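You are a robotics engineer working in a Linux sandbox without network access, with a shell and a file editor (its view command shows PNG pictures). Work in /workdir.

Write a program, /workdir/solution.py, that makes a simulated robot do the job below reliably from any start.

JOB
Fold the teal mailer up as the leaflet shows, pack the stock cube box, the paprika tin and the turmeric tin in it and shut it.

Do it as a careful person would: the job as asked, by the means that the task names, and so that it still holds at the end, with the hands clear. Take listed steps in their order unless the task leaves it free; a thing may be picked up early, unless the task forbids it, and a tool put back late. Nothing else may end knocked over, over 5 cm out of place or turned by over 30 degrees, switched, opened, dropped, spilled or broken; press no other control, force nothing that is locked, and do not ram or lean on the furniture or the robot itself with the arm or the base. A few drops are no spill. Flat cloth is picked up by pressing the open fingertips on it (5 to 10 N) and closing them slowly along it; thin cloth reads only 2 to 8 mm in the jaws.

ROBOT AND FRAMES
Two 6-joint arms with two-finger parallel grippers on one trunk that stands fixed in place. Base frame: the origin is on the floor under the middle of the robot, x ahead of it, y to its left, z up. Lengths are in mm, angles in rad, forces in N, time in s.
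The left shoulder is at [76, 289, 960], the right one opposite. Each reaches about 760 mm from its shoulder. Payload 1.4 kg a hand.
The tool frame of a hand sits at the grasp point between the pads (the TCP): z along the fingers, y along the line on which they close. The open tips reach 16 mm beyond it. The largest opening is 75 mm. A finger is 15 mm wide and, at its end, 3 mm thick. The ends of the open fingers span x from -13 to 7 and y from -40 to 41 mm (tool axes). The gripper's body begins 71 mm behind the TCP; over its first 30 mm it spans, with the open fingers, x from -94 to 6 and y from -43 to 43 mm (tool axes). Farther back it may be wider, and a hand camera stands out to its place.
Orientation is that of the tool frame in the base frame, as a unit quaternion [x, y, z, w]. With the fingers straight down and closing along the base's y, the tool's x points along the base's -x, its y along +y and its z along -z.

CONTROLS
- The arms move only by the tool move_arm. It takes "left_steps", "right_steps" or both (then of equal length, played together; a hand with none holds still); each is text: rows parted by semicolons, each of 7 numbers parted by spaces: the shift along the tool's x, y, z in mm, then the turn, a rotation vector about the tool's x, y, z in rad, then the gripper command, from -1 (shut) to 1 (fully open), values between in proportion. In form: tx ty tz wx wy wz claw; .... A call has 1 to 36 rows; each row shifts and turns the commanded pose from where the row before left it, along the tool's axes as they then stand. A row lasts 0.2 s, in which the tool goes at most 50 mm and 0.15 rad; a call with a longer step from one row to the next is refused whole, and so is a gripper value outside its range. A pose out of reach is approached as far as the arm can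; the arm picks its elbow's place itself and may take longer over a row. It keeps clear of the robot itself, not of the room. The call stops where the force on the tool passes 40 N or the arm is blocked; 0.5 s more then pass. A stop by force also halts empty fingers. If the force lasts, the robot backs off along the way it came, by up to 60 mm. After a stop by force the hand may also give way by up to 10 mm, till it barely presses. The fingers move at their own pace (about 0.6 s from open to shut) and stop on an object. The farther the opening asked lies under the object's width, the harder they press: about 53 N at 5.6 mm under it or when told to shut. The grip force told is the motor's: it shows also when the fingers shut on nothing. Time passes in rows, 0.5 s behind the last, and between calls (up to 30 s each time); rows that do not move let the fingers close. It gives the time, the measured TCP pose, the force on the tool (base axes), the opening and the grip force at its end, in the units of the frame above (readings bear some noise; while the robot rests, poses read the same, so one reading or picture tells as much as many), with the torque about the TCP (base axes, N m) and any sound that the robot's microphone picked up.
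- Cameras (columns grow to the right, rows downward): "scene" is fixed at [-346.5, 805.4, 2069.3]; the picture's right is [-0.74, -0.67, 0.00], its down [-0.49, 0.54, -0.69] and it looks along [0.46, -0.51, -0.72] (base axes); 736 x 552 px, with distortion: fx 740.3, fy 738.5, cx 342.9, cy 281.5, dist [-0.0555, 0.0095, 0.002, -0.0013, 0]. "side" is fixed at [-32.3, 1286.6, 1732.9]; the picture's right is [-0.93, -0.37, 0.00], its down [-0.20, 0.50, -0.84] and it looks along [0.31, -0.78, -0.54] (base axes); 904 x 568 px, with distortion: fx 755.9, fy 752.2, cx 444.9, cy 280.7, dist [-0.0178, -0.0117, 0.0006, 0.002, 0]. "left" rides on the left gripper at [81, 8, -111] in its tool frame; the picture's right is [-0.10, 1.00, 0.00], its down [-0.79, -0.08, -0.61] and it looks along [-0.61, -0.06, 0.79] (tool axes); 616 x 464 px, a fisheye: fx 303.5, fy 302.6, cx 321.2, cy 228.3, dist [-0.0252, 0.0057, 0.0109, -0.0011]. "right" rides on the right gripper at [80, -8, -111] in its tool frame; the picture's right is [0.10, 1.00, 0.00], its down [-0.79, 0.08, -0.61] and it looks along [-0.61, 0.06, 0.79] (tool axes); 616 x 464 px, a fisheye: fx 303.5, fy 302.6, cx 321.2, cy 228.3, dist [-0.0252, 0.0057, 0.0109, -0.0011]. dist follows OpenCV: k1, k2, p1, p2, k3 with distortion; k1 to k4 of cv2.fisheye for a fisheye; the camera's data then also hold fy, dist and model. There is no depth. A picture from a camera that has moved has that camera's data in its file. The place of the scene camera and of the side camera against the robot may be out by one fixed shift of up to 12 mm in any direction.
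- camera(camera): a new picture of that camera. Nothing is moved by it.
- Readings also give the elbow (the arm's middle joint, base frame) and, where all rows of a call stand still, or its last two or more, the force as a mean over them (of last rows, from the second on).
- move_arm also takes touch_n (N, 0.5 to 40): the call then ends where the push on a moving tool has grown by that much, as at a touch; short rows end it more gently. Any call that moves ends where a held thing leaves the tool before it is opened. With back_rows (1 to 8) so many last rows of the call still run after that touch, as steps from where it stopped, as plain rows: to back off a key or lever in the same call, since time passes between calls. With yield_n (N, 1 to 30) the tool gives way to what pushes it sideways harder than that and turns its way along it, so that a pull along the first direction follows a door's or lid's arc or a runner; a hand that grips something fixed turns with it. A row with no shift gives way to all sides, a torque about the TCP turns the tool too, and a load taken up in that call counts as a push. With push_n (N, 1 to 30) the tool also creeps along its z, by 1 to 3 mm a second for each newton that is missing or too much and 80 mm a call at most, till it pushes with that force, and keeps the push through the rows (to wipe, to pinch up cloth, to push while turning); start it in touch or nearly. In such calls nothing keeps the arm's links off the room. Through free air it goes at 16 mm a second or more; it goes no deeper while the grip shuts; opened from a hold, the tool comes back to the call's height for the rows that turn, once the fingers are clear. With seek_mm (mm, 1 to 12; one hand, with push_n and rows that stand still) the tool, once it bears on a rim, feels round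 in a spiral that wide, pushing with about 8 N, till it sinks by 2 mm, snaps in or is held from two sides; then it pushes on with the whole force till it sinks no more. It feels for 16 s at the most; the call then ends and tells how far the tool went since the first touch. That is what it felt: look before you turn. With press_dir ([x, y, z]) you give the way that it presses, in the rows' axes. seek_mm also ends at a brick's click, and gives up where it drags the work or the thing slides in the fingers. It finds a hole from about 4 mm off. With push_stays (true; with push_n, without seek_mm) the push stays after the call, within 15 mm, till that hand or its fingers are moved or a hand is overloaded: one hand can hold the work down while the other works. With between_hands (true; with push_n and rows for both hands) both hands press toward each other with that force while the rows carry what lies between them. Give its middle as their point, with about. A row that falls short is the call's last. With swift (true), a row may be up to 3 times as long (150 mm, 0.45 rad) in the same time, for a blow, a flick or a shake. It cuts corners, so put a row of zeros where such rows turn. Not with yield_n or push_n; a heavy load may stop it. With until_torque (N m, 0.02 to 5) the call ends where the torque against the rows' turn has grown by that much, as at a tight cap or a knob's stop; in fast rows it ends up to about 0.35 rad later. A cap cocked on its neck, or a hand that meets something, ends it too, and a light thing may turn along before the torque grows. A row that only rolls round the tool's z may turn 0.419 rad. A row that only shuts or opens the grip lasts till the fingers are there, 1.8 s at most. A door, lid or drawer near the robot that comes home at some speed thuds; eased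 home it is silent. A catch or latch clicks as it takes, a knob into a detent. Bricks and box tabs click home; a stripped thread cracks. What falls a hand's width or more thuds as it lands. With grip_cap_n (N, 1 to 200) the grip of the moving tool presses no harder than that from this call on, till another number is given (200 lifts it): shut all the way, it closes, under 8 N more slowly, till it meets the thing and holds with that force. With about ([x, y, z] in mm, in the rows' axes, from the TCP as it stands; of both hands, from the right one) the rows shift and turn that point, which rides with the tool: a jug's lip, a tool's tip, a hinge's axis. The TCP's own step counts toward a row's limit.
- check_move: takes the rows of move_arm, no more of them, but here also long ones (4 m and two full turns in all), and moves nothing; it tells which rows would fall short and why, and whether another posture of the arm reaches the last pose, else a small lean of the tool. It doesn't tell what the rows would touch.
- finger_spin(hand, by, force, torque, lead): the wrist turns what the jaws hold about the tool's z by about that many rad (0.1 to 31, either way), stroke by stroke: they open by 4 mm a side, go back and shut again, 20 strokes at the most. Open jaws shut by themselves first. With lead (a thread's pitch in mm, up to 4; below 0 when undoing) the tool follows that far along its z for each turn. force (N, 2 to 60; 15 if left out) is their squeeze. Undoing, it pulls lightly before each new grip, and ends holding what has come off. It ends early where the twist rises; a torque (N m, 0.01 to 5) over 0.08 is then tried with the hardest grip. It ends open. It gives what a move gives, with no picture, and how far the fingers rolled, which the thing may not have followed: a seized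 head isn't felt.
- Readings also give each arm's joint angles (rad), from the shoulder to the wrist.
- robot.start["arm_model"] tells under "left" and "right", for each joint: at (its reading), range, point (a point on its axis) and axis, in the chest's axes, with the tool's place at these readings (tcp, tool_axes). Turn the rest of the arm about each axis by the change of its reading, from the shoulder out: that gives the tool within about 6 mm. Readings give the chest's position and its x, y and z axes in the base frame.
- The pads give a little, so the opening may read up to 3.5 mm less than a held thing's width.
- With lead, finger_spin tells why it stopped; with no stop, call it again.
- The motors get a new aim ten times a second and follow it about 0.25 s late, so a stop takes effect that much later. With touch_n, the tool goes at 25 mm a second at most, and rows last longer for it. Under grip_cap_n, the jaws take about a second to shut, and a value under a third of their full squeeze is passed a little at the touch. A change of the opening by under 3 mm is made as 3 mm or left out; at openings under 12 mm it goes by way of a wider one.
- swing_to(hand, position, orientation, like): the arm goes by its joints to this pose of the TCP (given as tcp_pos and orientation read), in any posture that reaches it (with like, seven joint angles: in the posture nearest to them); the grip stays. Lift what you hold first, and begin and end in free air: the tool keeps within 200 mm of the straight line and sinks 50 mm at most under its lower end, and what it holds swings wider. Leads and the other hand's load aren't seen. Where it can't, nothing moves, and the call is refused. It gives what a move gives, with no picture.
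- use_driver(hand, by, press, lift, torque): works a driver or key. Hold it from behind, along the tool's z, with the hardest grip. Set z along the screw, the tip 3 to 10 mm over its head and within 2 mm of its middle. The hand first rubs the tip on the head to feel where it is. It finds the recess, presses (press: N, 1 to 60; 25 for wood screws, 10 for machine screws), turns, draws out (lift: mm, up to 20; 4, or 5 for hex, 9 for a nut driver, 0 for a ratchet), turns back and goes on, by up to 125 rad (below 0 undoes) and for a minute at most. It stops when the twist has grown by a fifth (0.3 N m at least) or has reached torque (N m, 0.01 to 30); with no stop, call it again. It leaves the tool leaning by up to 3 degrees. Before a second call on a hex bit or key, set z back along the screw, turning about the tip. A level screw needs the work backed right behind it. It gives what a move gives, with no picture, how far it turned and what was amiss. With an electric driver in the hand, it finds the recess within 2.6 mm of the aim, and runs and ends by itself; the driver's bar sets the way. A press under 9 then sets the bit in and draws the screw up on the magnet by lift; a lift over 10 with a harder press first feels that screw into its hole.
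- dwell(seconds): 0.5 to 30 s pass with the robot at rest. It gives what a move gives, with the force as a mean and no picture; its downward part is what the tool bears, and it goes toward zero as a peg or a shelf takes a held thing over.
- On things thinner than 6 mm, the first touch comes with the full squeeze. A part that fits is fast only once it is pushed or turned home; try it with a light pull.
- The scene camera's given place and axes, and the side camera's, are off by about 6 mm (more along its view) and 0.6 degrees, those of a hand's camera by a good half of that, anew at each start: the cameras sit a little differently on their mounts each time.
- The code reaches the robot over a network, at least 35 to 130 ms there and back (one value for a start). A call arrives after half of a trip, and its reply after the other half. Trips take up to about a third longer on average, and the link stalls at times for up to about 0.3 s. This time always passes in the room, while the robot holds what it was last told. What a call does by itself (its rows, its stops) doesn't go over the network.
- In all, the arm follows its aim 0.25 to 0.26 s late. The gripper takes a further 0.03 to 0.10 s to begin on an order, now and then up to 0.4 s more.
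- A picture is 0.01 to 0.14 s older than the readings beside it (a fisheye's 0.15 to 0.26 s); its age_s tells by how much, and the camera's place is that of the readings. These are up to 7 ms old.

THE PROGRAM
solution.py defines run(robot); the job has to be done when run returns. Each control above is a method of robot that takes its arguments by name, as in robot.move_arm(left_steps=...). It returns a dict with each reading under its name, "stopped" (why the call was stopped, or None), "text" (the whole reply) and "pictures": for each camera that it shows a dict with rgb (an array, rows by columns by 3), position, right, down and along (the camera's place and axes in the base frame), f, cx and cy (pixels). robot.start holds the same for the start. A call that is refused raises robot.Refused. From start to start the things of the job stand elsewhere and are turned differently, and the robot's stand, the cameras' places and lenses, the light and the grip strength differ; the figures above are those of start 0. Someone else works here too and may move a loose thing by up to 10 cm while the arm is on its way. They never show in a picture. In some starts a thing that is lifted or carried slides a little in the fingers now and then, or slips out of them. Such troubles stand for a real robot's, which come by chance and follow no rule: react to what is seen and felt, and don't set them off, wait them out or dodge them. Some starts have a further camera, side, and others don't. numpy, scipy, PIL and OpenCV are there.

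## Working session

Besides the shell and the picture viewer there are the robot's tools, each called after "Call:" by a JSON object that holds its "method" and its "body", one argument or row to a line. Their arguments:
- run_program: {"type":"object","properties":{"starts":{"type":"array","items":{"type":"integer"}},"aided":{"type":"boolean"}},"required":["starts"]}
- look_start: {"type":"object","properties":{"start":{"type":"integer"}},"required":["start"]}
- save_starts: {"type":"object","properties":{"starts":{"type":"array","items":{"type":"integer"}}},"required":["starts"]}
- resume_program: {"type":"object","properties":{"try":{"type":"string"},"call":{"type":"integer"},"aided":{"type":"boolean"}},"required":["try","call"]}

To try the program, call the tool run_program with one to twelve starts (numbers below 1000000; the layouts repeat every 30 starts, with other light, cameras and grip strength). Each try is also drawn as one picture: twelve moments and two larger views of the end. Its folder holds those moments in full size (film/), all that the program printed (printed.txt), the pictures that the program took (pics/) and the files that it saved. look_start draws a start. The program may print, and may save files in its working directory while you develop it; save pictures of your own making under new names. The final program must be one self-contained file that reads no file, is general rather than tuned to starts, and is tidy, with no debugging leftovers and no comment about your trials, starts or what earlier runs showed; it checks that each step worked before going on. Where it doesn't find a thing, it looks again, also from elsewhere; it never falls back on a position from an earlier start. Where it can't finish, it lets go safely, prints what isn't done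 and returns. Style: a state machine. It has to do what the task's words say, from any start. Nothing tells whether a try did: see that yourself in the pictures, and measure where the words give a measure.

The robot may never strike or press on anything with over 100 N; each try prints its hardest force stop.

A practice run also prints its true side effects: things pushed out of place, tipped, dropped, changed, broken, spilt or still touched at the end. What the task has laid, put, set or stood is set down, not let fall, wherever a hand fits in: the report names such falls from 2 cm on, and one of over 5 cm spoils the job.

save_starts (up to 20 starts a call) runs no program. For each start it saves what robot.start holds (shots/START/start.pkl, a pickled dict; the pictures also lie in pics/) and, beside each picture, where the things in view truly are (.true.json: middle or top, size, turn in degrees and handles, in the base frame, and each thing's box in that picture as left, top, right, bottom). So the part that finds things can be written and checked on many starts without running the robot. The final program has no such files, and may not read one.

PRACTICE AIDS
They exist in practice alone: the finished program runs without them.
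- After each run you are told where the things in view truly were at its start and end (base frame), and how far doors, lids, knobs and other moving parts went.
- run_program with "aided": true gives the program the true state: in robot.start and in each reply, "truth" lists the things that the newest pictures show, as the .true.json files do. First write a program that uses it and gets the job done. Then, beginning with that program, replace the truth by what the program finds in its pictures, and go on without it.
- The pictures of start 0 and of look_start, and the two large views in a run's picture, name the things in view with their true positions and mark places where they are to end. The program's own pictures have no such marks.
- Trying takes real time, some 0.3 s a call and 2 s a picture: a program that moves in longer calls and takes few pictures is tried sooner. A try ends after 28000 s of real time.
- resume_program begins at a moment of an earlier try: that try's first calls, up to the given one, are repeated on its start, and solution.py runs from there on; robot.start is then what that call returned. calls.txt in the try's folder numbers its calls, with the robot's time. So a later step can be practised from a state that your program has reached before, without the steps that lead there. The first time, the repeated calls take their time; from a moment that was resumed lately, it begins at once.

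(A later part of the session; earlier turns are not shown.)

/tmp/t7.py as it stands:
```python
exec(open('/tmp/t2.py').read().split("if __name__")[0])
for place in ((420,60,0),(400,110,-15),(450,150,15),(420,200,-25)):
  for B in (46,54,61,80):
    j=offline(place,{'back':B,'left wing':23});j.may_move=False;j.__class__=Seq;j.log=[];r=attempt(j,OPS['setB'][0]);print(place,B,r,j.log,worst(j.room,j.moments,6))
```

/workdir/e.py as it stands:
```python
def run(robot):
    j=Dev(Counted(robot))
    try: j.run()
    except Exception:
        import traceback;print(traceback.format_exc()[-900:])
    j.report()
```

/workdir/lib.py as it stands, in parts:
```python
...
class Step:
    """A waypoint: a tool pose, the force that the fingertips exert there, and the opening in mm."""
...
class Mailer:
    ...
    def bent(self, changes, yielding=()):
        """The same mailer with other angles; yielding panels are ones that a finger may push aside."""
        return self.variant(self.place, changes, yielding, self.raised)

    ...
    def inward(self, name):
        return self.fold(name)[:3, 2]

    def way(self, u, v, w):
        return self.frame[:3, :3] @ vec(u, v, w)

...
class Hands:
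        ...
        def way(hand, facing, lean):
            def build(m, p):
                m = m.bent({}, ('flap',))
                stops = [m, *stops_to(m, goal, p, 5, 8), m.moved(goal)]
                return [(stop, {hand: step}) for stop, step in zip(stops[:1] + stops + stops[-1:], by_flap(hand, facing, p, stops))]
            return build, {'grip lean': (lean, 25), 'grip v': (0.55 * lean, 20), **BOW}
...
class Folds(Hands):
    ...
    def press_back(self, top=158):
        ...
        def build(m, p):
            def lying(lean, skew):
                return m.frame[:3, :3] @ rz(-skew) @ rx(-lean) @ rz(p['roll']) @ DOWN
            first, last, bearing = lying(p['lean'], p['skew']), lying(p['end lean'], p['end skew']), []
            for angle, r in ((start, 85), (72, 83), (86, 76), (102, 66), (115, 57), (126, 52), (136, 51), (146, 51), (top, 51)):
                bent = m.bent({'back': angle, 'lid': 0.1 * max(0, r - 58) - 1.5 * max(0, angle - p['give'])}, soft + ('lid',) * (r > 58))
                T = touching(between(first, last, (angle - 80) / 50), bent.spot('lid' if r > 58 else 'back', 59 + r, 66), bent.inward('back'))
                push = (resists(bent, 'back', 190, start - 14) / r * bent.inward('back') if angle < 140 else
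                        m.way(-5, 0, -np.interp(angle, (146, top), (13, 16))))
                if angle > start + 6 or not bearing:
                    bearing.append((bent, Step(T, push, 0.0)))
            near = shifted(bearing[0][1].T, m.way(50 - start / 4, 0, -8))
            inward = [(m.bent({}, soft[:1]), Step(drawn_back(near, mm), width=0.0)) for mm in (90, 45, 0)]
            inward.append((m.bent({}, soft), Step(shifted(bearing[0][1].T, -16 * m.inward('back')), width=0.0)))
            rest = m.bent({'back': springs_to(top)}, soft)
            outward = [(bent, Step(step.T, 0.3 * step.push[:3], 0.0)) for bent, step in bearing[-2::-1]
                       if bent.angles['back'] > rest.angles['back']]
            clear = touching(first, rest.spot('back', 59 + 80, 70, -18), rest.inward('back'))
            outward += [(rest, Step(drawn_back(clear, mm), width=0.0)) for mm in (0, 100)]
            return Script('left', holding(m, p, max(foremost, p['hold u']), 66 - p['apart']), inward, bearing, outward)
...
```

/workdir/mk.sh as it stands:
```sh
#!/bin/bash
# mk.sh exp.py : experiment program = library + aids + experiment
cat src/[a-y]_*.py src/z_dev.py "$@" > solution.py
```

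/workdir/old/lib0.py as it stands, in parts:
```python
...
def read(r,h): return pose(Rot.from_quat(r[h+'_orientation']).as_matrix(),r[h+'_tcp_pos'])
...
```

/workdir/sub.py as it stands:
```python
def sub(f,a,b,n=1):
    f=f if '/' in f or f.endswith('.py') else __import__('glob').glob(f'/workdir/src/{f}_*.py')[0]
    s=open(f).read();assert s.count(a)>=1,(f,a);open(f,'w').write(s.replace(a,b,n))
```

```bash
cd /workdir && python - <<'E'
exec(open('/workdir/sub.py').read())
sub('h',"m.way(50 - start / 4, 0, -8)","m.way(66 - start / 3, 0, -6)")
sub('h',"inward.append((m.bent({}, soft), Step(","inward.append((m.bent({}, soft + ('lid',)), Step(")
sub('h',"-16 * m.inward('back')), width=0.0)))","-20 * m.inward('back')), width=0.0)))")
E
cat src/[a-y]_*.py > lib.py; OMP_NUM_THREADS=1 python /tmp/t7.py | head -12; ./mk.sh x_dev.py e.py
```

```text
(420, 60, 0) 46 ok ['plan 2.9 m1.6 71 -12 -1 45 17 146 -94 29 85 -39 1'] l:card=2@2 r:card=4@11
(420, 60, 0) 54 ok ['plan 2.4 m4.4 67 -11 1 45 17 146 -94 29 85 -39 1'] l:card=5@2 r:card=4@11
(420, 60, 0) 61 ok ['plan 2.0 m4.4 67 -13 -1 45 17 146 -94 29 85 -39 1'] r:card=4@11
(420, 60, 0) 80 ok ['plan 2.0 m4.4 66 -15 -2 45 17 146 -95 28 85 -39 0'] r:card=4@9
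(400, 110, -15) 46 ok ['plan 14.3 m-6.6 73 -26 0 44 14 144 -76 35 105 -34 -18'] l:card=-7@2 r:card=0@11
(400, 110, -15) 54 ok ['plan 8.0 m-2.1 73 -25 0 43 14 142 -78 34 94 -36 -18'] l:joint=6@0 l:card=-2@2 r:card=6@11
(400, 110, -15) 61 ok ['plan 5.5 m0.0 68 -23 -1 44 15 142 -79 37 96 -36 -18'] l:joint=5@0 l:card=0@2 r:card=5@11
(400, 110, -15) 80 ok ['plan 3.6 m3.5 68 -20 -2 43 14 142 -75 37 91 -38 -16'] r:card=4@9
(450, 150, 15) 46 ok ['plan 2.1 m1.6 69 -10 1 45 17 147 -89 27 94 -40 -13'] l:card=2@2 r:card=6@11
(450, 150, 15) 54 ok ['plan 1.2 m4.6 68 -12 -0 45 17 146 -92 28 94 -39 -13'] l:card=5@2
(450, 150, 15) 61 ok ['plan 1.0 m6.3 67 -13 -1 45 17 146 -92 28 94 -39 -13'] 
(450, 150, 15) 80 ok ['plan 0.9 m6.4 66 -15 -2 45 17 147 -92 28 94 -39 -13'] 
```

Call:
{"method": "run_program", "body": {
  "starts": [128,129,138,139,148,124,122,125,132,142],
  "aided": true
}}

```text
start 128: the program ran to its end; ended at 1579 s after 854 calls; force stops 0; side effects: none; picture: runs/102_start128/film.png
truly, at the start (base frame, mm): teal mailer middle [376.0, 186.0, 741.0], turned -99.0 degrees; stock cube box middle [397.0, -119.0, 762.0], turned 2.0 degrees; teal mailer inside top [380.0, 185.0, 743.0], turned -99.0 degrees; paprika tin middle [400.0, -204.0, 762.0], turned 2.0 degrees; turmeric tin middle [404.0, -289.0, 762.0], turned 2.0 degrees; teal mailer front wall middle [289.0, 200.0, 741.0], turned to 0.0 degrees (shut 90.0, open 0.0); teal mailer back wall middle [463.0, 172.0, 741.0], turned to -0.0 degrees (shut 90.0, open 0.0); teal mailer right outer wall middle [355.0, 60.0, 741.0], turned to -0.0 degrees (shut 90.0, open 0.0); teal mailer right inner wall middle [345.0, -3.0, 741.0], turned to 0.0 degrees (shut 90.0, open 0.0);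 goods board middle [400.0, -204.0, 746.0], turned 2.0 degrees; teal mailer right front ear middle [271.0, 80.0, 741.0], turned to -0.0 degrees (shut 90.0, open 0.0); teal mailer left outer wall middle [396.0, 312.0, 741.0], turned to -0.0 degrees (shut 90.0, open 0.0); teal mailer right wall top middle [350.0, 28.0, 741.0], turned to 0.0 degrees (shut 90.0, open 0.0); teal mailer right back ear middle [442.0, 52.0, 741.0], turned to 0.0 degrees (shut 90.0, open 0.0); teal mailer left front ear middle [309.0, 319.0, 741.0], turned to -0.0 degrees (shut 90.0, open 0.0); teal mailer left back ear middle [481.0, 291.0, 741.0], turned to 0.0 degrees (shut 90.0, open 0.0)
truly, at the end (base frame, mm): teal mailer right wall top middle [391.0, -31.0, 800.0], turned to 81.9 degrees (shut 90.0, open 0.0); teal mailer lid middle [402.0, 64.0, 797.0], turned to 91.4 degrees (shut 90.0, open 0.0); teal mailer left wall top middle [411.0, 158.0, 800.0], turned to 81.0 degrees (shut 90.0, open 0.0); teal mailer right lid wing middle [392.0, -21.0, 776.0], turned to 93.6 degrees (shut 90.0, open 0.0); teal mailer right inner wall middle [391.0, -27.0, 772.0], turned to 97.3 degrees (shut 90.0, open 0.0); teal mailer right outer wall middle [391.0, -34.0, 771.0], turned to 89.6 degrees (shut 90.0, open 0.0); teal mailer front wall middle [342.0, 70.0, 770.0], turned to 89.4 degrees (shut 90.0, open 0.0); teal mailer tuck flap middle [345.0, 70.0, 769.0], turned to 88.1 degrees (shut 90.0, open 0.0); teal mailer left lid wing middle [410.0, 148.0, 776.0], turned to 95.6 degrees (shut 90.0, open 0.0); teal mailer left inner wall middle [410.0, 155.0, 772.0], turned to 98.2 degrees (shut 90.0, open 0.0); teal mailer left outer wall middle [411.0, 162.0, 771.0], turned to 89.6 degrees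 (shut 90.0, open 0.0); teal mailer back wall middle [459.0, 58.0, 771.0], turned to 90.9 degrees (shut 90.0, open 0.0); goods board middle [400.0, -204.0, 746.0], turned 2.0 degrees
truly, parts that move: teal mailer front wall turns from 90 (shut) to 0 (open) degrees: 0 at the start, 0 to 151 on the way, 89.4 at the end; teal mailer back wall turns from 90 (shut) to 0 (open) degrees: -0 at the start, -0 to 154.6 on the way, 90.9 at the end; teal mailer right outer wall turns from 90 (shut) to 0 (open) degrees: -0 at the start, -0 to 90.6 on the way, 89.6 at the end; teal mailer right inner wall turns from 90 (shut) to 0 (open) degrees: 0 at the start, 0 to 110.3 on the way, 97.3 at the end; teal mailer right front ear turns from 90 (shut) to 0 (open) degrees: -0 at the start, -38.9 to 150.3 on the way, 89.5 at the end; teal mailer left outer wall turns from 90 (shut) to 0 (open) degrees: -0 at the start, -0 to 90.4 on the way, 89.6 at the end; teal mailer right wall top turns from 90 (shut) to 0 (open) degrees: 0 at the start, 0 to 92.7 on the way, 81.9 at the end; teal mailer right back ear turns from 90 (shut) to 0 (open) degrees: 0 at the start, -29.2 to 144.8 on the way, 89.5 at the end
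{'pack the stock cube box': 2} shifts 8 mishaps 1 end at None (399.2,70.0,-4.6) F=88 B=93 lid=87 flap=88 eLF=88 eRF=88 eLB=83 eRB=83 oL=90 oR=90 tL=79 tR=79 iL=101 iR=101 wL=74 wR=74

start 129: the program ran to its end; ended at 1641 s after 887 calls; force stops 2, the hardest at 40 N; side effects: kit board was pushed out of place; picture: runs/102_start129/film.png
truly, at the start (base frame, mm): teal mailer middle [472.0, 160.0, 741.0], turned -84.0 degrees; stock cube box middle [548.0, -142.0, 762.0], turned 93.0 degrees; teal mailer inside top [476.0, 160.0, 743.0], turned -84.0 degrees; paprika tin middle [633.0, -138.0, 762.0], turned 93.0 degrees; turmeric tin middle [718.0, -133.0, 762.0], turned 93.0 degrees; teal mailer front wall middle [385.0, 151.0, 741.0], turned to 0.0 degrees (shut 90.0, open 0.0); teal mailer left front ear middle [374.0, 271.0, 741.0], turned to -0.0 degrees (shut 90.0, open 0.0); teal mailer left outer wall middle [459.0, 287.0, 741.0], turned to -0.0 degrees (shut 90.0, open 0.0); teal mailer right front ear middle [399.0, 30.0, 741.0], turned to -0.0 degrees (shut 90.0, open 0.0); teal mailer left wall top middle [456.0, 319.0, 741.0], turned to 0.0 degrees (shut 90.0, open 0.0); teal mailer left inner wall middle [452.0, 351.0, 741.0], turned to 0.0 degrees (shut 90.0, open 0.0); teal mailer right outer wall middle [486.0, 33.0, 741.0], turned to -0.0 degrees (shut 90.0, open 0.0); teal mailer back wall middle [560.0, 169.0, 741.0], turned to -0.0 degrees (shut 90.0, open 0.0); teal mailer left back ear middle [546.0, 289.0, 741.0], turned to 0.0 degrees (shut 90.0, open 0.0); teal mailer right wall top middle [489.0, 1.0, 741.0], turned to 0.0 degrees (shut 90.0, open 0.0); teal mailer right inner wall middle [493.0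, -31.0, 741.0], turned to 0.0 degrees (shut 90.0, open 0.0)
truly, at the end (base frame, mm): teal mailer middle [426.0, -10.0, 741.0], turned -90.0 degrees; stock cube box middle [454.0, -14.0, 753.0], turned 93.0 degrees; teal mailer inside top [430.0, -10.0, 743.0], turned -90.0 degrees; paprika tin middle [404.0, -45.0, 753.0], turned 78.0 degrees; turmeric tin middle [397.0, -43.0, 773.0], turned 79.0 degrees; teal mailer right wall top middle [427.0, -106.0, 800.0], turned to 81.8 degrees (shut 90.0, open 0.0); teal mailer right front ear middle [393.0, -106.0, 769.0], turned to 89.5 degrees (shut 90.0, open 0.0); teal mailer right lid wing middle [464.0, -97.0, 858.0], turned to 91.1 degrees (shut 90.0, open 0.0); teal mailer right outer wall middle [427.0, -109.0, 771.0], turned to 89.6 degrees (shut 90.0, open 0.0); teal mailer right inner wall middle [427.0, -102.0, 772.0], turned to 97.4 degrees (shut 90.0, open 0.0); teal mailer left wall top middle [426.0, 85.0, 800.0], turned to 82.2 degrees (shut 90.0, open 0.0); teal mailer left outer wall middle [426.0, 88.0, 771.0], turned to 89.6 degrees (shut 90.0, open 0.0); teal mailer left lid wing middle [463.0, 72.0, 858.0], turned to 102.4 degrees (shut 90.0, open 0.0); teal mailer left inner wall middle [426.0, 81.0, 772.0], turned to 97.1 degrees (shut 90.0, open 0.0); teal mailer tuck flap middle [461.0, -10.0, 924.0], turned to 66.4 degrees (shut 90.0, open 0.0); goods board middle [578.0, -163.0, 746.0], turned 95.0 degrees
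truly, parts that move: teal mailer front wall turns from 90 (shut) to 0 (open) degrees: 0 at the start, 0 to 154.1 on the way, 89.3 at the end; teal mailer left front ear turns from 90 (shut) to 0 (open) degrees: -0 at the start, -50.7 to 145.6 on the way, 89.5 at the end; teal mailer left outer wall turns from 90 (shut) to 0 (open) degrees: -0 at the start, -0 to 90.4 on the way, 89.6 at the end; teal mailer right front ear turns from 90 (shut) to 0 (open) degrees: -0 at the start, -50.7 to 149.1 on the way, 89.5 at the end; teal mailer left wall top turns from 90 (shut) to 0 (open) degrees: 0 at the start, 0 to 98.8 on the way, 82.2 at the end; teal mailer left inner wall turns from 90 (shut) to 0 (open) degrees: 0 at the start, 0 to 110.6 on the way, 97.1 at the end; teal mailer right outer wall turns from 90 (shut) to 0 (open) degrees: -0 at the start, -0 to 90.5 on the way, 89.6 at the end; teal mailer back wall turns from 90 (shut) to 0 (open) degrees: -0 at the start, -0 to 156.1 on the way, 90.4 at the end
Not done: pack the paprika tin, and all that follows it. Last trouble: the paprika tin is nowhere to be seen.
{'fold the right wing': 2, 'pack the paprika tin': 3, 'pack the turmeric tin': 3} shifts 4 mishaps 8 end at pack the paprika tin (417.8,-19.7,-1.3) F=88 B=90 lid=1 flap=66 eLF=85 eRF=87 eLB=85 eRB=82 oL=90 oR=89 tL=79 tR=79 iL=101 iR=101 wL=102 wR=90

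start 138: the program ran to its end; ended at 1667 s after 858 calls; force stops 0; side effects: none; picture: runs/102_start138/film.png
truly, at the start (base frame, mm): teal mailer middle [374.0, 206.0, 741.0], turned -105.0 degrees; stock cube box middle [403.0, -96.0, 762.0], turned -15.0 degrees; teal mailer inside top [378.0, 205.0, 743.0], turned -105.0 degrees; paprika tin middle [381.0, -178.0, 762.0], turned -15.0 degrees; turmeric tin middle [360.0, -260.0, 762.0], turned -15.0 degrees; teal mailer front wall middle [289.0, 229.0, 741.0], turned to 0.0 degrees (shut 90.0, open 0.0); teal mailer right front ear middle [258.0, 112.0, 741.0], turned to -0.0 degrees (shut 90.0, open 0.0); teal mailer right outer wall middle [340.0, 83.0, 741.0], turned to -0.0 degrees (shut 90.0, open 0.0); teal mailer right wall top middle [332.0, 51.0, 741.0], turned to 0.0 degrees (shut 90.0, open 0.0); teal mailer right inner wall middle [323.0, 21.0, 741.0], turned to 0.0 degrees (shut 90.0, open 0.0); goods board middle [381.0, -178.0, 746.0], turned -15.0 degrees; teal mailer back wall middle [459.0, 182.0, 741.0], turned to -0.0 degrees (shut 90.0, open 0.0); teal mailer right back ear middle [426.0, 66.0, 741.0], turned to 0.0 degrees (shut 90.0, open 0.0); teal mailer left front ear middle [322.0, 345.0, 741.0], turned to -0.0 degrees (shut 90.0, open 0.0); teal mailer left outer wall middle [407.0, 329.0, 741.0], turned to -0.0 degrees (shut 90.0, open 0.0); teal mailer left wall top middle [416.0, 360.0, 741.0], turned to 0.0 degrees (shut 90.0, open 0.0)
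truly, at the end (base frame, mm): teal mailer right wall top middle [414.0, -7.0, 800.0], turned to 81.1 degrees (shut 90.0, open 0.0); teal mailer left wall top middle [407.0, 184.0, 800.0], turned to 81.3 degrees (shut 90.0, open 0.0); teal mailer lid middle [411.0, 88.0, 797.0], turned to 91.4 degrees (shut 90.0, open 0.0); teal mailer right lid wing middle [414.0, 3.0, 776.0], turned to 95.1 degrees (shut 90.0, open 0.0); teal mailer right inner wall middle [414.0, -3.0, 772.0], turned to 98.1 degrees (shut 90.0, open 0.0); teal mailer right outer wall middle [414.0, -10.0, 771.0], turned to 89.6 degrees (shut 90.0, open 0.0); teal mailer left lid wing middle [408.0, 173.0, 776.0], turned to 96.3 degrees (shut 90.0, open 0.0); teal mailer front wall middle [351.0, 86.0, 770.0], turned to 89.4 degrees (shut 90.0, open 0.0); teal mailer tuck flap middle [354.0, 86.0, 769.0], turned to 88.2 degrees (shut 90.0, open 0.0); teal mailer left inner wall middle [407.0, 180.0, 772.0], turned to 97.9 degrees (shut 90.0, open 0.0); teal mailer left outer wall middle [407.0, 187.0, 771.0], turned to 89.6 degrees (shut 90.0, open 0.0); teal mailer back wall middle [469.0, 90.0, 771.0], turned to 90.9 degrees (shut 90.0, open 0.0); goods board middle [381.0, -178.0, 746.0], turned -15.0 degrees
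truly, parts that move: teal mailer front wall turns from 90 (shut) to 0 (open) degrees: 0 at the start, 0 to 152.1 on the way, 89.4 at the end; teal mailer right front ear turns from 90 (shut) to 0 (open) degrees: -0 at the start, -43.7 to 150.4 on the way, 89.5 at the end; teal mailer right outer wall turns from 90 (shut) to 0 (open) degrees: -0 at the start, -0 to 90.5 on the way, 89.6 at the end; teal mailer right wall top turns from 90 (shut) to 0 (open) degrees: 0 at the start, 0 to 97.9 on the way, 81.1 at the end; teal mailer right inner wall turns from 90 (shut) to 0 (open) degrees: 0 at the start, -0.1 to 110.1 on the way, 98.1 at the end; teal mailer back wall turns from 90 (shut) to 0 (open) degrees: -0 at the start, -0.1 to 155.8 on the way, 90.9 at the end; teal mailer right back ear turns from 90 (shut) to 0 (open) degrees: 0 at the start, -31.8 to 142.7 on the way, 89.5 at the end; teal mailer left front ear turns from 90 (shut) to 0 (open) degrees: -0 at the start, -43.7 to 150.9 on the way, 89.5 at the end
{'lift the left wing': 2} shifts 8 mishaps 0 end at None (411.8,93.2,2.4) F=89 B=92 lid=88 flap=87 eLF=88 eRF=89 eLB=81 eRB=84 oL=90 oR=90 tL=79 tR=79 iL=101 iR=101 wL=73 wR=74

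start 139: the program ran to its end; ended at 1729 s after 916 calls; force stops 0; side effects: none; picture: runs/102_start139/film.png
truly, at the start (base frame, mm): teal mailer middle [397.0, 197.0, 741.0], turned -73.0 degrees; stock cube box middle [417.0, -284.0, 762.0], turned 174.0 degrees; teal mailer inside top [401.0, 198.0, 743.0], turned -73.0 degrees; paprika tin middle [426.0, -200.0, 762.0], turned 174.0 degrees; turmeric tin middle [435.0, -115.0, 762.0], turned 174.0 degrees; teal mailer front wall middle [313.0, 171.0, 741.0], turned to 0.0 degrees (shut 90.0, open 0.0); teal mailer right front ear middle [349.0, 56.0, 741.0], turned to -0.0 degrees (shut 90.0, open 0.0); teal mailer right outer wall middle [434.0, 75.0, 741.0], turned to -0.0 degrees (shut 90.0, open 0.0); teal mailer back wall middle [482.0, 222.0, 741.0], turned to -0.0 degrees (shut 90.0, open 0.0); teal mailer left front ear middle [279.0, 287.0, 741.0], turned to -0.0 degrees (shut 90.0, open 0.0); teal mailer right wall top middle [444.0, 44.0, 741.0], turned to 0.0 degrees (shut 90.0, open 0.0); teal mailer left outer wall middle [360.0, 319.0, 741.0], turned to -0.0 degrees (shut 90.0, open 0.0); teal mailer right back ear middle [515.0, 106.0, 741.0], turned to 0.0 degrees (shut 90.0, open 0.0); teal mailer right inner wall middle [453.0, 13.0, 741.0], turned to 0.0 degrees (shut 90.0, open 0.0); teal mailer left wall top middle [351.0, 350.0, 741.0], turned to 0.0 degrees (shut 90.0, open 0.0); teal mailer left back ear middle [445.0, 338.0, 741.0], turned to 0.0 degrees (shut 90.0, open 0.0)
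truly, at the end (base frame, mm): teal mailer left wall top middle [415.0, 162.0, 800.0], turned to 84.2 degrees (shut 90.0, open 0.0); teal mailer right wall top middle [398.0, -28.0, 800.0], turned to 85.5 degrees (shut 90.0, open 0.0); teal mailer lid middle [407.0, 67.0, 797.0], turned to 91.5 degrees (shut 90.0, open 0.0); teal mailer left lid wing middle [414.0, 152.0, 776.0], turned to 95.3 degrees (shut 90.0, open 0.0); teal mailer left inner wall middle [414.0, 158.0, 772.0], turned to 95.1 degrees (shut 90.0, open 0.0); teal mailer left outer wall middle [415.0, 165.0, 771.0], turned to 89.5 degrees (shut 90.0, open 0.0); teal mailer front wall middle [347.0, 72.0, 770.0], turned to 89.4 degrees (shut 90.0, open 0.0); teal mailer tuck flap middle [350.0, 72.0, 769.0], turned to 88.0 degrees (shut 90.0, open 0.0); teal mailer right lid wing middle [400.0, -15.0, 776.0], turned to 103.2 degrees (shut 90.0, open 0.0); teal mailer right inner wall middle [398.0, -24.0, 772.0], turned to 93.8 degrees (shut 90.0, open 0.0); teal mailer right outer wall middle [398.0, -31.0, 771.0], turned to 89.5 degrees (shut 90.0, open 0.0); teal mailer back wall middle [465.0, 62.0, 771.0], turned to 90.8 degrees (shut 90.0, open 0.0); goods board middle [426.0, -200.0, 746.0], turned 174.0 degrees
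truly, parts that move: teal mailer front wall turns from 90 (shut) to 0 (open) degrees: 0 at the start, 0 to 152.4 on the way, 89.4 at the end; teal mailer right front ear turns from 90 (shut) to 0 (open) degrees: -0 at the start, -44.1 to 146.9 on the way, 89.5 at the end; teal mailer right outer wall turns from 90 (shut) to 0 (open) degrees: -0 at the start, -0 to 90.4 on the way, 89.5 at the end; teal mailer back wall turns from 90 (shut) to 0 (open) degrees: -0 at the start, -0.1 to 155.1 on the way, 90.8 at the end; teal mailer left front ear turns from 90 (shut) to 0 (open) degrees: -0 at the start, -44.1 to 149.1 on the way, 89.5 at the end; teal mailer right wall top turns from 90 (shut) to 0 (open) degrees: 0 at the start, 0 to 98.1 on the way, 85.5 at the end; teal mailer left outer wall turns from 90 (shut) to 0 (open) degrees: -0 at the start, -0 to 90.4 on the way, 89.5 at the end; teal mailer right back ear turns from 90 (shut) to 0 (open) degrees: 0 at the start, -30.4 to 140.5 on the way, 89.5 at the end
{'fold the right wing': 2} shifts 10 mishaps 0 end at None (404.5,66.3,-5.2) F=88 B=92 lid=91 flap=85 eLF=87 eRF=85 eLB=82 eRB=82 oL=90 oR=89 tL=79 tR=79 iL=101 iR=101 wL=75 wR=94

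start 148: the program ran to its end; ended at 1522 s after 792 calls; force stops 0; side effects: none; picture: runs/102_start148/film.png
truly, at the start (base frame, mm): teal mailer middle [333.0, 170.0, 741.0], turned -85.0 degrees; stock cube box middle [508.0, -29.0, 762.0], turned -1.0 degrees; teal mailer inside top [337.0, 170.0, 743.0], turned -85.0 degrees; paprika tin middle [507.0, -114.0, 762.0], turned -1.0 degrees; turmeric tin middle [506.0, -199.0, 762.0], turned -1.0 degrees; teal mailer back wall middle [421.0, 178.0, 741.0], turned to -0.0 degrees (shut 90.0, open 0.0); teal mailer front wall middle [245.0, 163.0, 741.0], turned to 0.0 degrees (shut 90.0, open 0.0); teal mailer left outer wall middle [322.0, 297.0, 741.0], turned to -0.0 degrees (shut 90.0, open 0.0); teal mailer left back ear middle [409.0, 298.0, 741.0], turned to 0.0 degrees (shut 90.0, open 0.0); teal mailer right outer wall middle [344.0, 43.0, 741.0], turned to -0.0 degrees (shut 90.0, open 0.0); teal mailer right back ear middle [429.0, 57.0, 741.0], turned to 0.0 degrees (shut 90.0, open 0.0); teal mailer lid middle [507.0, 185.0, 741.0], turned to -0.0 degrees (shut 90.0, open 0.0); teal mailer left wall top middle [319.0, 329.0, 741.0], turned to 0.0 degrees (shut 90.0, open 0.0); teal mailer left front ear middle [236.0, 283.0, 741.0], turned to -0.0 degrees (shut 90.0, open 0.0); teal mailer right wall top middle [346.0, 11.0, 741.0], turned to 0.0 degrees (shut 90.0, open 0.0); teal mailer right front ear middle [257.0, 42.0, 741.0], turned to -0.0 degrees (shut 90.0, open 0.0)
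truly, at the end (base frame, mm): teal mailer middle [430.0, 150.0, 741.0], turned -89.0 degrees; stock cube box middle [456.0, 150.0, 753.0], turned -86.0 degrees; teal mailer inside top [434.0, 151.0, 743.0], turned -89.0 degrees; paprika tin middle [409.0, 172.0, 753.0], turned -21.0 degrees; turmeric tin middle [411.0, 114.0, 753.0], turned -25.0 degrees; teal mailer tuck flap middle [463.0, 151.0, 925.0], turned to 64.7 degrees (shut 90.0, open 0.0); teal mailer right lid wing middle [467.0, 66.0, 858.0], turned to 94.2 degrees (shut 90.0, open 0.0); teal mailer left lid wing middle [465.0, 236.0, 858.0], turned to 94.7 degrees (shut 90.0, open 0.0); teal mailer lid middle [487.0, 151.0, 857.0], turned to 0.8 degrees (shut 90.0, open 0.0); teal mailer right wall top middle [431.0, 55.0, 800.0], turned to 80.2 degrees (shut 90.0, open 0.0); teal mailer left wall top middle [428.0, 246.0, 800.0], turned to 80.4 degrees (shut 90.0, open 0.0); teal mailer left front ear middle [395.0, 245.0, 770.0], turned to 89.5 degrees (shut 90.0, open 0.0); teal mailer right inner wall middle [431.0, 59.0, 772.0], turned to 99.0 degrees (shut 90.0, open 0.0); teal mailer left inner wall middle [428.0, 242.0, 772.0], turned to 98.8 degrees (shut 90.0, open 0.0); teal mailer right outer wall middle [431.0, 52.0, 771.0], turned to 89.6 degrees (shut 90.0, open 0.0); teal mailer left outer wall middle [428.0, 249.0, 771.0], turned to 89.6 degrees (shut 90.0, open 0.0)
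truly, parts that move: teal mailer back wall turns from 90 (shut) to 0 (open) degrees: -0 at the start, -0 to 156.1 on the way, 90.2 at the end; teal mailer front wall turns from 90 (shut) to 0 (open) degrees: 0 at the start, 0 to 149.3 on the way, 89.2 at the end; teal mailer left outer wall turns from 90 (shut) to 0 (open) degrees: -0 at the start, -0 to 90.4 on the way, 89.6 at the end; teal mailer left back ear turns from 90 (shut) to 0 (open) degrees: 0 at the start, -56.4 to 143.8 on the way, 89.5 at the end; teal mailer right outer wall turns from 90 (shut) to 0 (open) degrees: -0 at the start, -0 to 90.5 on the way, 89.6 at the end; teal mailer right back ear turns from 90 (shut) to 0 (open) degrees: 0 at the start, -32.5 to 139.8 on the way, 89.5 at the end; teal mailer lid turns from 90 (shut) to 0 (open) degrees: -0 at the start, -23.6 to 29.9 on the way, 0.8 at the end; teal mailer left wall top turns from 90 (shut) to 0 (open) degrees: 0 at the start, 0 to 98.5 on the way, 80.4 at the end
{'pack the paprika tin': 4} shifts 5 mishaps 3 end at pack the paprika tin (436.5,168.0,1.4) F=88 B=89 lid=2 flap=64 eLF=85 eRF=86 eLB=84 eRB=81 oL=89 oR=90 tL=79 tR=79 iL=101 iR=101 wL=95 wR=93

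start 124: the program ran to its end; ended at 1741 s after 913 calls; force stops 1, the hardest at 40 N; side effects: none; picture: runs/102_start124/film.png
truly, at the start (base frame, mm): teal mailer middle [502.0, 274.0, 741.0], turned -95.0 degrees; stock cube box middle [631.0, -65.0, 762.0], turned -79.0 degrees; teal mailer inside top [506.0, 273.0, 743.0], turned -95.0 degrees; paprika tin middle [548.0, -81.0, 762.0], turned -79.0 degrees; turmeric tin middle [464.0, -98.0, 762.0], turned -79.0 degrees; teal mailer right front ear middle [406.0, 160.0, 741.0], turned to -0.0 degrees (shut 90.0, open 0.0); teal mailer front wall middle [415.0, 281.0, 741.0], turned to 0.0 degrees (shut 90.0, open 0.0); teal mailer right outer wall middle [492.0, 147.0, 741.0], turned to -0.0 degrees (shut 90.0, open 0.0); teal mailer right wall top middle [489.0, 114.0, 741.0], turned to 0.0 degrees (shut 90.0, open 0.0); teal mailer right inner wall middle [486.0, 83.0, 741.0], turned to 0.0 degrees (shut 90.0, open 0.0); teal mailer left front ear middle [426.0, 402.0, 741.0], turned to -0.0 degrees (shut 90.0, open 0.0); teal mailer right back ear middle [578.0, 146.0, 741.0], turned to 0.0 degrees (shut 90.0, open 0.0); teal mailer back wall middle [590.0, 266.0, 741.0], turned to -0.0 degrees (shut 90.0, open 0.0); teal mailer left outer wall middle [513.0, 401.0, 741.0], turned to -0.0 degrees (shut 90.0, open 0.0); teal mailer left wall top middle [515.0, 433.0, 741.0], turned to 0.0 degrees (shut 90.0, open 0.0); teal mailer left back ear middle [598.0, 387.0, 741.0], turned to 0.0 degrees (shut 90.0, open 0.0)
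truly, at the end (base frame, mm): teal mailer right wall top middle [404.0, -4.0, 800.0], turned to 81.5 degrees (shut 90.0, open 0.0); teal mailer left wall top middle [420.0, 186.0, 800.0], turned to 80.9 degrees (shut 90.0, open 0.0); teal mailer lid middle [413.0, 91.0, 797.0], turned to 91.5 degrees (shut 90.0, open 0.0); teal mailer right lid wing middle [406.0, 5.0, 776.0], turned to 92.6 degrees (shut 90.0, open 0.0); teal mailer right inner wall middle [405.0, 0.0, 772.0], turned to 97.7 degrees (shut 90.0, open 0.0); teal mailer left lid wing middle [420.0, 176.0, 776.0], turned to 95.2 degrees (shut 90.0, open 0.0); teal mailer right outer wall middle [404.0, -7.0, 771.0], turned to 89.6 degrees (shut 90.0, open 0.0); teal mailer left inner wall middle [420.0, 182.0, 772.0], turned to 98.3 degrees (shut 90.0, open 0.0); teal mailer left outer wall middle [421.0, 189.0, 771.0], turned to 89.6 degrees (shut 90.0, open 0.0); teal mailer front wall middle [353.0, 96.0, 770.0], turned to 89.6 degrees (shut 90.0, open 0.0); teal mailer tuck flap middle [356.0, 96.0, 769.0], turned to 88.1 degrees (shut 90.0, open 0.0); teal mailer back wall middle [471.0, 86.0, 771.0], turned to 90.8 degrees (shut 90.0, open 0.0); goods board middle [548.0, -81.0, 746.0], turned -79.0 degrees
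truly, parts that move: teal mailer right front ear turns from 90 (shut) to 0 (open) degrees: -0 at the start, -44.7 to 151.6 on the way, 89.5 at the end; teal mailer front wall turns from 90 (shut) to 0 (open) degrees: 0 at the start, -0.1 to 152.4 on the way, 89.6 at the end; teal mailer right outer wall turns from 90 (shut) to 0 (open) degrees: -0 at the start, -0 to 90.5 on the way, 89.6 at the end; teal mailer right wall top turns from 90 (shut) to 0 (open) degrees: 0 at the start, 0 to 97.4 on the way, 81.5 at the end; teal mailer right inner wall turns from 90 (shut) to 0 (open) degrees: 0 at the start, 0 to 110 on the way, 97.7 at the end; teal mailer left front ear turns from 90 (shut) to 0 (open) degrees: -0 at the start, -44.7 to 145.8 on the way, 89.5 at the end; teal mailer right back ear turns from 90 (shut) to 0 (open) degrees: 0 at the start, -30.5 to 139.9 on the way, 89.5 at the end; teal mailer back wall turns from 90 (shut) to 0 (open) degrees: -0 at the start, -0.1 to 155.2 on the way, 90.8 at the end
{'lift the left wing': 3} shifts 10 mishaps 2 end at None (411.8,92.3,-4.1) F=89 B=91 lid=91 flap=85 eLF=86 eRF=89 eLB=85 eRB=81 oL=89 oR=89 tL=79 tR=79 iL=101 iR=101 wL=74 wR=73

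start 122: the program ran to its end; ended at 1605 s after 842 calls; force stops 0; side effects: none; picture: runs/102_start122/film.png
truly, at the start (base frame, mm): teal mailer middle [439.0, 197.0, 741.0], turned -80.0 degrees; stock cube box middle [432.0, -128.0, 762.0], turned 68.0 degrees; teal mailer inside top [443.0, 197.0, 743.0], turned -80.0 degrees; paprika tin middle [511.0, -159.0, 762.0], turned 68.0 degrees; turmeric tin middle [590.0, -191.0, 762.0], turned 68.0 degrees; teal mailer front wall middle [353.0, 181.0, 741.0], turned to 0.0 degrees (shut 90.0, open 0.0); teal mailer right front ear middle [376.0, 62.0, 741.0], turned to -0.0 degrees (shut 90.0, open 0.0); teal mailer left front ear middle [332.0, 300.0, 741.0], turned to -0.0 degrees (shut 90.0, open 0.0); teal mailer right outer wall middle [462.0, 71.0, 741.0], turned to -0.0 degrees (shut 90.0, open 0.0); teal mailer left outer wall middle [417.0, 322.0, 741.0], turned to -0.0 degrees (shut 90.0, open 0.0); teal mailer right wall top middle [468.0, 39.0, 741.0], turned to 0.0 degrees (shut 90.0, open 0.0); teal mailer left wall top middle [411.0, 354.0, 741.0], turned to 0.0 degrees (shut 90.0, open 0.0); teal mailer right inner wall middle [474.0, 8.0, 741.0], turned to 0.0 degrees (shut 90.0, open 0.0); teal mailer back wall middle [526.0, 212.0, 741.0], turned to -0.0 degrees (shut 90.0, open 0.0); teal mailer left inner wall middle [405.0, 385.0, 741.0], turned to 0.0 degrees (shut 90.0, open 0.0); teal mailer right back ear middle [546.0, 93.0, 741.0], turned to 0.0 degrees (shut 90.0, open 0.0)
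truly, at the end (base frame, mm): teal mailer left wall top middle [427.0, 192.0, 800.0], turned to 82.0 degrees (shut 90.0, open 0.0); teal mailer right wall top middle [446.0, 3.0, 800.0], turned to 82.4 degrees (shut 90.0, open 0.0); teal mailer left lid wing middle [428.0, 182.0, 776.0], turned to 94.5 degrees (shut 90.0, open 0.0); teal mailer lid middle [437.0, 97.0, 797.0], turned to 91.5 degrees (shut 90.0, open 0.0); teal mailer left inner wall middle [427.0, 188.0, 772.0], turned to 97.2 degrees (shut 90.0, open 0.0); teal mailer right lid wing middle [445.0, 16.0, 776.0], turned to 103.1 degrees (shut 90.0, open 0.0); teal mailer left outer wall middle [427.0, 195.0, 771.0], turned to 89.6 degrees (shut 90.0, open 0.0); teal mailer right inner wall middle [445.0, 6.0, 772.0], turned to 96.8 degrees (shut 90.0, open 0.0); teal mailer right outer wall middle [446.0, -1.0, 771.0], turned to 89.6 degrees (shut 90.0, open 0.0); teal mailer front wall middle [377.0, 92.0, 770.0], turned to 89.6 degrees (shut 90.0, open 0.0); teal mailer tuck flap middle [380.0, 92.0, 769.0], turned to 88.0 degrees (shut 90.0, open 0.0); teal mailer back wall middle [495.0, 103.0, 771.0], turned to 90.8 degrees (shut 90.0, open 0.0); goods board middle [511.0, -159.0, 746.0], turned 68.0 degrees
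truly, parts that move: teal mailer front wall turns from 90 (shut) to 0 (open) degrees: 0 at the start, 0 to 153.8 on the way, 89.6 at the end; teal mailer right front ear turns from 90 (shut) to 0 (open) degrees: -0 at the start, -50 to 148.6 on the way, 89.5 at the end; teal mailer left front ear turns from 90 (shut) to 0 (open) degrees: -0 at the start, -50 to 141.1 on the way, 89.5 at the end; teal mailer right outer wall turns from 90 (shut) to 0 (open) degrees: -0 at the start, -0 to 90.5 on the way, 89.6 at the end; teal mailer left outer wall turns from 90 (shut) to 0 (open) degrees: -0 at the start, -0 to 90.4 on the way, 89.6 at the end; teal mailer right wall top turns from 90 (shut) to 0 (open) degrees: 0 at the start, -0.5 to 97.5 on the way, 82.4 at the end; teal mailer left wall top turns from 90 (shut) to 0 (open) degrees: 0 at the start, 0 to 98.5 on the way, 82 at the end; teal mailer right inner wall turns from 90 (shut) to 0 (open) degrees: 0 at the start, -0.3 to 109.5 on the way, 96.8 at the end
{'fold the right wing': 2} shifts 7 mishaps 0 end at None (444.2,94.5,5.1) F=88 B=92 lid=91 flap=85 eLF=81 eRF=87 eLB=84 eRB=83 oL=90 oR=88 tL=79 tR=79 iL=101 iR=101 wL=95 wR=74

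start 125: the program ran to its end; ended at 1668 s after 866 calls; force stops 0; side effects: none; picture: runs/102_start125/film.png
truly, at the start (base frame, mm): teal mailer middle [444.0, 105.0, 741.0], turned -127.0 degrees; stock cube box middle [400.0, -291.0, 762.0], turned 82.0 degrees; teal mailer inside top [447.0, 103.0, 743.0], turned -127.0 degrees; paprika tin middle [484.0, -303.0, 762.0], turned 82.0 degrees; turmeric tin middle [568.0, -315.0, 762.0], turned 82.0 degrees; teal mailer right front ear middle [302.0, 60.0, 741.0], turned to 0.0 degrees (shut 90.0, open 0.0); teal mailer right wall top middle [348.0, -23.0, 741.0], turned to -0.0 degrees (shut 90.0, open 0.0); teal mailer right inner wall middle [329.0, -49.0, 741.0], turned to 0.0 degrees (shut 90.0, open 0.0); teal mailer right outer wall middle [368.0, 3.0, 741.0], turned to 0.0 degrees (shut 90.0, open 0.0); teal mailer front wall middle [374.0, 158.0, 741.0], turned to 0.0 degrees (shut 90.0, open 0.0); teal mailer right back ear middle [441.0, -44.0, 741.0], turned to -0.0 degrees (shut 90.0, open 0.0); teal mailer back wall middle [514.0, 52.0, 741.0], turned to -0.0 degrees (shut 90.0, open 0.0); teal mailer right lid wing middle [520.0, -87.0, 741.0], turned to 0.0 degrees (shut 90.0, open 0.0); teal mailer left front ear middle [447.0, 254.0, 741.0], turned to -0.0 degrees (shut 90.0, open 0.0); teal mailer left outer wall middle [520.0, 207.0, 741.0], turned to 0.0 degrees (shut 90.0, open 0.0); teal mailer lid middle [584.0, 0.0, 741.0], turned to 0.0 degrees (shut 90.0, open 0.0)
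truly, at the end (base frame, mm): teal mailer right wall top middle [387.0, -53.0, 800.0], turned to 81.4 degrees (shut 90.0, open 0.0); teal mailer left wall top middle [397.0, 138.0, 800.0], turned to 81.1 degrees (shut 90.0, open 0.0); teal mailer lid middle [393.0, 42.0, 797.0], turned to 91.3 degrees (shut 90.0, open 0.0); teal mailer right lid wing middle [388.0, -43.0, 776.0], turned to 92.7 degrees (shut 90.0, open 0.0); teal mailer right inner wall middle [387.0, -49.0, 772.0], turned to 97.8 degrees (shut 90.0, open 0.0); teal mailer left lid wing middle [396.0, 128.0, 776.0], turned to 93.4 degrees (shut 90.0, open 0.0); teal mailer right outer wall middle [387.0, -56.0, 771.0], turned to 89.6 degrees (shut 90.0, open 0.0); teal mailer left inner wall middle [396.0, 134.0, 772.0], turned to 98.1 degrees (shut 90.0, open 0.0); teal mailer left outer wall middle [397.0, 141.0, 771.0], turned to 89.6 degrees (shut 90.0, open 0.0); teal mailer front wall middle [333.0, 45.0, 770.0], turned to 89.4 degrees (shut 90.0, open 0.0); teal mailer tuck flap middle [336.0, 45.0, 769.0], turned to 88.2 degrees (shut 90.0, open 0.0); teal mailer back wall middle [450.0, 40.0, 771.0], turned to 90.9 degrees (shut 90.0, open 0.0); goods board middle [484.0, -303.0, 746.0], turned 82.0 degrees
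truly, parts that move: teal mailer right front ear turns from 90 (shut) to 0 (open) degrees: 0 at the start, -31.6 to 150.7 on the way, 89.5 at the end; teal mailer right wall top turns from 90 (shut) to 0 (open) degrees: -0 at the start, -0 to 96 on the way, 81.4 at the end; teal mailer right inner wall turns from 90 (shut) to 0 (open) degrees: 0 at the start, 0 to 108 on the way, 97.8 at the end; teal mailer right outer wall turns from 90 (shut) to 0 (open) degrees: 0 at the start, -0.1 to 90.6 on the way, 89.6 at the end; teal mailer front wall turns from 90 (shut) to 0 (open) degrees: 0 at the start, 0 to 149.2 on the way, 89.4 at the end; teal mailer right back ear turns from 90 (shut) to 0 (open) degrees: -0 at the start, -32.6 to 142 on the way, 89.5 at the end; teal mailer back wall turns from 90 (shut) to 0 (open) degrees: -0 at the start, -0.1 to 156.2 on the way, 90.9 at the end; teal mailer right lid wing turns from 90 (shut) to 0 (open) degrees: 0 at the start, 0 to 172 on the way, 92.7 at the end
{'lift the left wing': 2, 'crease the left side': 2} shifts 7 mishaps 0 end at None (401.7,38.4,-3.3) F=88 B=92 lid=91 flap=85 eLF=86 eRF=88 eLB=82 eRB=82 oL=90 oR=89 tL=79 tR=79 iL=101 iR=101 wL=74 wR=74

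start 132: the program ran to its end; ended at 1634 s after 848 calls; force stops 0; side effects: none; picture: runs/102_start132/film.png
truly, at the start (base frame, mm): teal mailer middle [429.0, 129.0, 741.0], turned -120.0 degrees; stock cube box middle [551.0, -202.0, 762.0], turned -80.0 degrees; teal mailer inside top [432.0, 127.0, 743.0], turned -120.0 degrees; paprika tin middle [467.0, -217.0, 762.0], turned -80.0 degrees; turmeric tin middle [383.0, -232.0, 762.0], turned -80.0 degrees; teal mailer front wall middle [353.0, 173.0, 741.0], turned to 0.0 degrees (shut 90.0, open 0.0); teal mailer right front ear middle [293.0, 68.0, 741.0], turned to -0.0 degrees (shut 90.0, open 0.0); goods board middle [467.0, -217.0, 746.0], turned -80.0 degrees; teal mailer right outer wall middle [365.0, 19.0, 741.0], turned to -0.0 degrees (shut 90.0, open 0.0); teal mailer right wall top middle [349.0, -9.0, 741.0], turned to 0.0 degrees (shut 90.0, open 0.0); teal mailer right inner wall middle [333.0, -37.0, 741.0], turned to 0.0 degrees (shut 90.0, open 0.0); teal mailer left front ear middle [415.0, 277.0, 741.0], turned to -0.0 degrees (shut 90.0, open 0.0); teal mailer right back ear middle [443.0, -19.0, 741.0], turned to 0.0 degrees (shut 90.0, open 0.0); teal mailer back wall middle [505.0, 85.0, 741.0], turned to -0.0 degrees (shut 90.0, open 0.0); teal mailer left outer wall middle [493.0, 239.0, 741.0], turned to -0.0 degrees (shut 90.0, open 0.0); teal mailer right lid wing middle [527.0, -53.0, 741.0], turned to 0.0 degrees (shut 90.0, open 0.0)
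truly, at the end (base frame, mm): teal mailer right wall top middle [421.0, -27.0, 800.0], turned to 83.3 degrees (shut 90.0, open 0.0); teal mailer left wall top middle [431.0, 163.0, 800.0], turned to 81.7 degrees (shut 90.0, open 0.0); teal mailer right lid wing middle [422.0, -14.0, 776.0], turned to 103.2 degrees (shut 90.0, open 0.0); teal mailer lid middle [427.0, 68.0, 797.0], turned to 91.4 degrees (shut 90.0, open 0.0); teal mailer right inner wall middle [421.0, -23.0, 772.0], turned to 95.9 degrees (shut 90.0, open 0.0); teal mailer right outer wall middle [421.0, -30.0, 771.0], turned to 89.6 degrees (shut 90.0, open 0.0); teal mailer left lid wing middle [431.0, 153.0, 776.0], turned to 95.7 degrees (shut 90.0, open 0.0); teal mailer left inner wall middle [431.0, 159.0, 772.0], turned to 97.5 degrees (shut 90.0, open 0.0); teal mailer left outer wall middle [431.0, 166.0, 771.0], turned to 89.6 degrees (shut 90.0, open 0.0); teal mailer front wall middle [367.0, 71.0, 770.0], turned to 89.4 degrees (shut 90.0, open 0.0); teal mailer tuck flap middle [370.0, 71.0, 769.0], turned to 88.1 degrees (shut 90.0, open 0.0); teal mailer back wall middle [484.0, 65.0, 771.0], turned to 90.9 degrees (shut 90.0, open 0.0); goods board middle [467.0, -217.0, 746.0], turned -80.0 degrees
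truly, parts that move: teal mailer front wall turns from 90 (shut) to 0 (open) degrees: 0 at the start, 0 to 154.1 on the way, 89.4 at the end; teal mailer right front ear turns from 90 (shut) to 0 (open) degrees: -0 at the start, -50.8 to 151.7 on the way, 89.5 at the end; teal mailer right outer wall turns from 90 (shut) to 0 (open) degrees: -0 at the start, -0 to 90.5 on the way, 89.6 at the end; teal mailer right wall top turns from 90 (shut) to 0 (open) degrees: 0 at the start, 0 to 98 on the way, 83.3 at the end; teal mailer right inner wall turns from 90 (shut) to 0 (open) degrees: 0 at the start, -0.1 to 109.9 on the way, 95.9 at the end; teal mailer left front ear turns from 90 (shut) to 0 (open) degrees: -0 at the start, -50.8 to 149.5 on the way, 89.5 at the end; teal mailer right back ear turns from 90 (shut) to 0 (open) degrees: 0 at the start, -32.2 to 143.6 on the way, 89.5 at the end; teal mailer back wall turns from 90 (shut) to 0 (open) degrees: -0 at the start, -0.1 to 156 on the way, 90.9 at the end
{'fold the right wing': 2} shifts 7 mishaps 0 end at None (420.7,66.7,-3.5) F=88 B=91 lid=91 flap=84 eLF=87 eRF=89 eLB=82 eRB=84 oL=90 oR=89 tL=79 tR=79 iL=101 iR=101 wL=73 wR=74

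start 142: the program ran to its end; ended at 1432 s after 801 calls; force stops 0; side effects: none; picture: runs/102_start142/film.png
truly, at the start (base frame, mm): teal mailer middle [338.0, 110.0, 741.0], turned -130.0 degrees; stock cube box middle [369.0, -221.0, 762.0], turned 17.0 degrees; teal mailer inside top [341.0, 107.0, 743.0], turned -130.0 degrees; paprika tin middle [393.0, -302.0, 762.0], turned 17.0 degrees; turmeric tin middle [418.0, -384.0, 762.0], turned 17.0 degrees; teal mailer right outer wall middle [256.0, 12.0, 741.0], turned to -0.0 degrees (shut 90.0, open 0.0); teal mailer right wall top middle [235.0, -13.0, 741.0], turned to 0.0 degrees (shut 90.0, open 0.0); teal mailer right inner wall middle [215.0, -37.0, 741.0], turned to 0.0 degrees (shut 90.0, open 0.0); teal mailer right back ear middle [327.0, -39.0, 741.0], turned to 0.0 degrees (shut 90.0, open 0.0); teal mailer right front ear middle [194.0, 73.0, 741.0], turned to -0.0 degrees (shut 90.0, open 0.0); teal mailer back wall middle [405.0, 53.0, 741.0], turned to -0.0 degrees (shut 90.0, open 0.0); teal mailer front wall middle [271.0, 166.0, 741.0], turned to 0.0 degrees (shut 90.0, open 0.0); goods board middle [393.0, -302.0, 746.0], turned 17.0 degrees; teal mailer right lid wing middle [403.0, -86.0, 741.0], turned to 0.0 degrees (shut 90.0, open 0.0); teal mailer lid middle [472.0, -2.0, 741.0], turned to -0.0 degrees (shut 90.0, open 0.0); teal mailer left outer wall middle [420.0, 208.0, 741.0], turned to -0.0 degrees (shut 90.0, open 0.0)
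truly, at the end (base frame, mm): teal mailer right wall top middle [417.0, -37.0, 800.0], turned to 82.2 degrees (shut 90.0, open 0.0); teal mailer left wall top middle [401.0, 152.0, 800.0], turned to 81.5 degrees (shut 90.0, open 0.0); teal mailer lid middle [410.0, 58.0, 797.0], turned to 91.4 degrees (shut 90.0, open 0.0); teal mailer right lid wing middle [417.0, -28.0, 776.0], turned to 92.4 degrees (shut 90.0, open 0.0); teal mailer right inner wall middle [417.0, -34.0, 772.0], turned to 97.0 degrees (shut 90.0, open 0.0); teal mailer right outer wall middle [418.0, -41.0, 771.0], turned to 89.6 degrees (shut 90.0, open 0.0); teal mailer left lid wing middle [402.0, 142.0, 776.0], turned to 95.3 degrees (shut 90.0, open 0.0); teal mailer front wall middle [350.0, 52.0, 770.0], turned to 89.4 degrees (shut 90.0, open 0.0); teal mailer tuck flap middle [353.0, 53.0, 769.0], turned to 88.1 degrees (shut 90.0, open 0.0); teal mailer left inner wall middle [401.0, 149.0, 772.0], turned to 97.7 degrees (shut 90.0, open 0.0); teal mailer left outer wall middle [400.0, 156.0, 771.0], turned to 89.6 degrees (shut 90.0, open 0.0); teal mailer back wall middle [467.0, 63.0, 771.0], turned to 90.9 degrees (shut 90.0, open 0.0); goods board middle [393.0, -302.0, 746.0], turned 17.0 degrees; mailer leaflet middle [761.0, 3.0, 873.0], turned -81.0 degrees
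truly, parts that move: teal mailer right outer wall turns from 90 (shut) to 0 (open) degrees: -0 at the start, -0.1 to 90.4 on the way, 89.6 at the end; teal mailer right wall top turns from 90 (shut) to 0 (open) degrees: 0 at the start, 0 to 98.2 on the way, 82.2 at the end; teal mailer right inner wall turns from 90 (shut) to 0 (open) degrees: 0 at the start, 0 to 110.1 on the way, 97 at the end; teal mailer right back ear turns from 90 (shut) to 0 (open) degrees: 0 at the start, -31.2 to 144.4 on the way, 89.5 at the end; teal mailer right front ear turns from 90 (shut) to 0 (open) degrees: -0 at the start, -49.2 to 147.8 on the way, 89.5 at the end; teal mailer back wall turns from 90 (shut) to 0 (open) degrees: -0 at the start, -0.1 to 155.5 on the way, 90.9 at the end; teal mailer front wall turns from 90 (shut) to 0 (open) degrees: 0 at the start, 0 to 153.7 on the way, 89.4 at the end; teal mailer right lid wing turns from 90 (shut) to 0 (open) degrees: 0 at the start, 0 to 172 on the way, 92.4 at the end
{} shifts 5 mishaps 0 end at None (414.6,55.7,4.7) F=88 B=92 lid=91 flap=85 eLF=87 eRF=86 eLB=85 eRB=84 oL=90 oR=89 tL=79 tR=79 iL=101 iR=101 wL=74 wR=74
```

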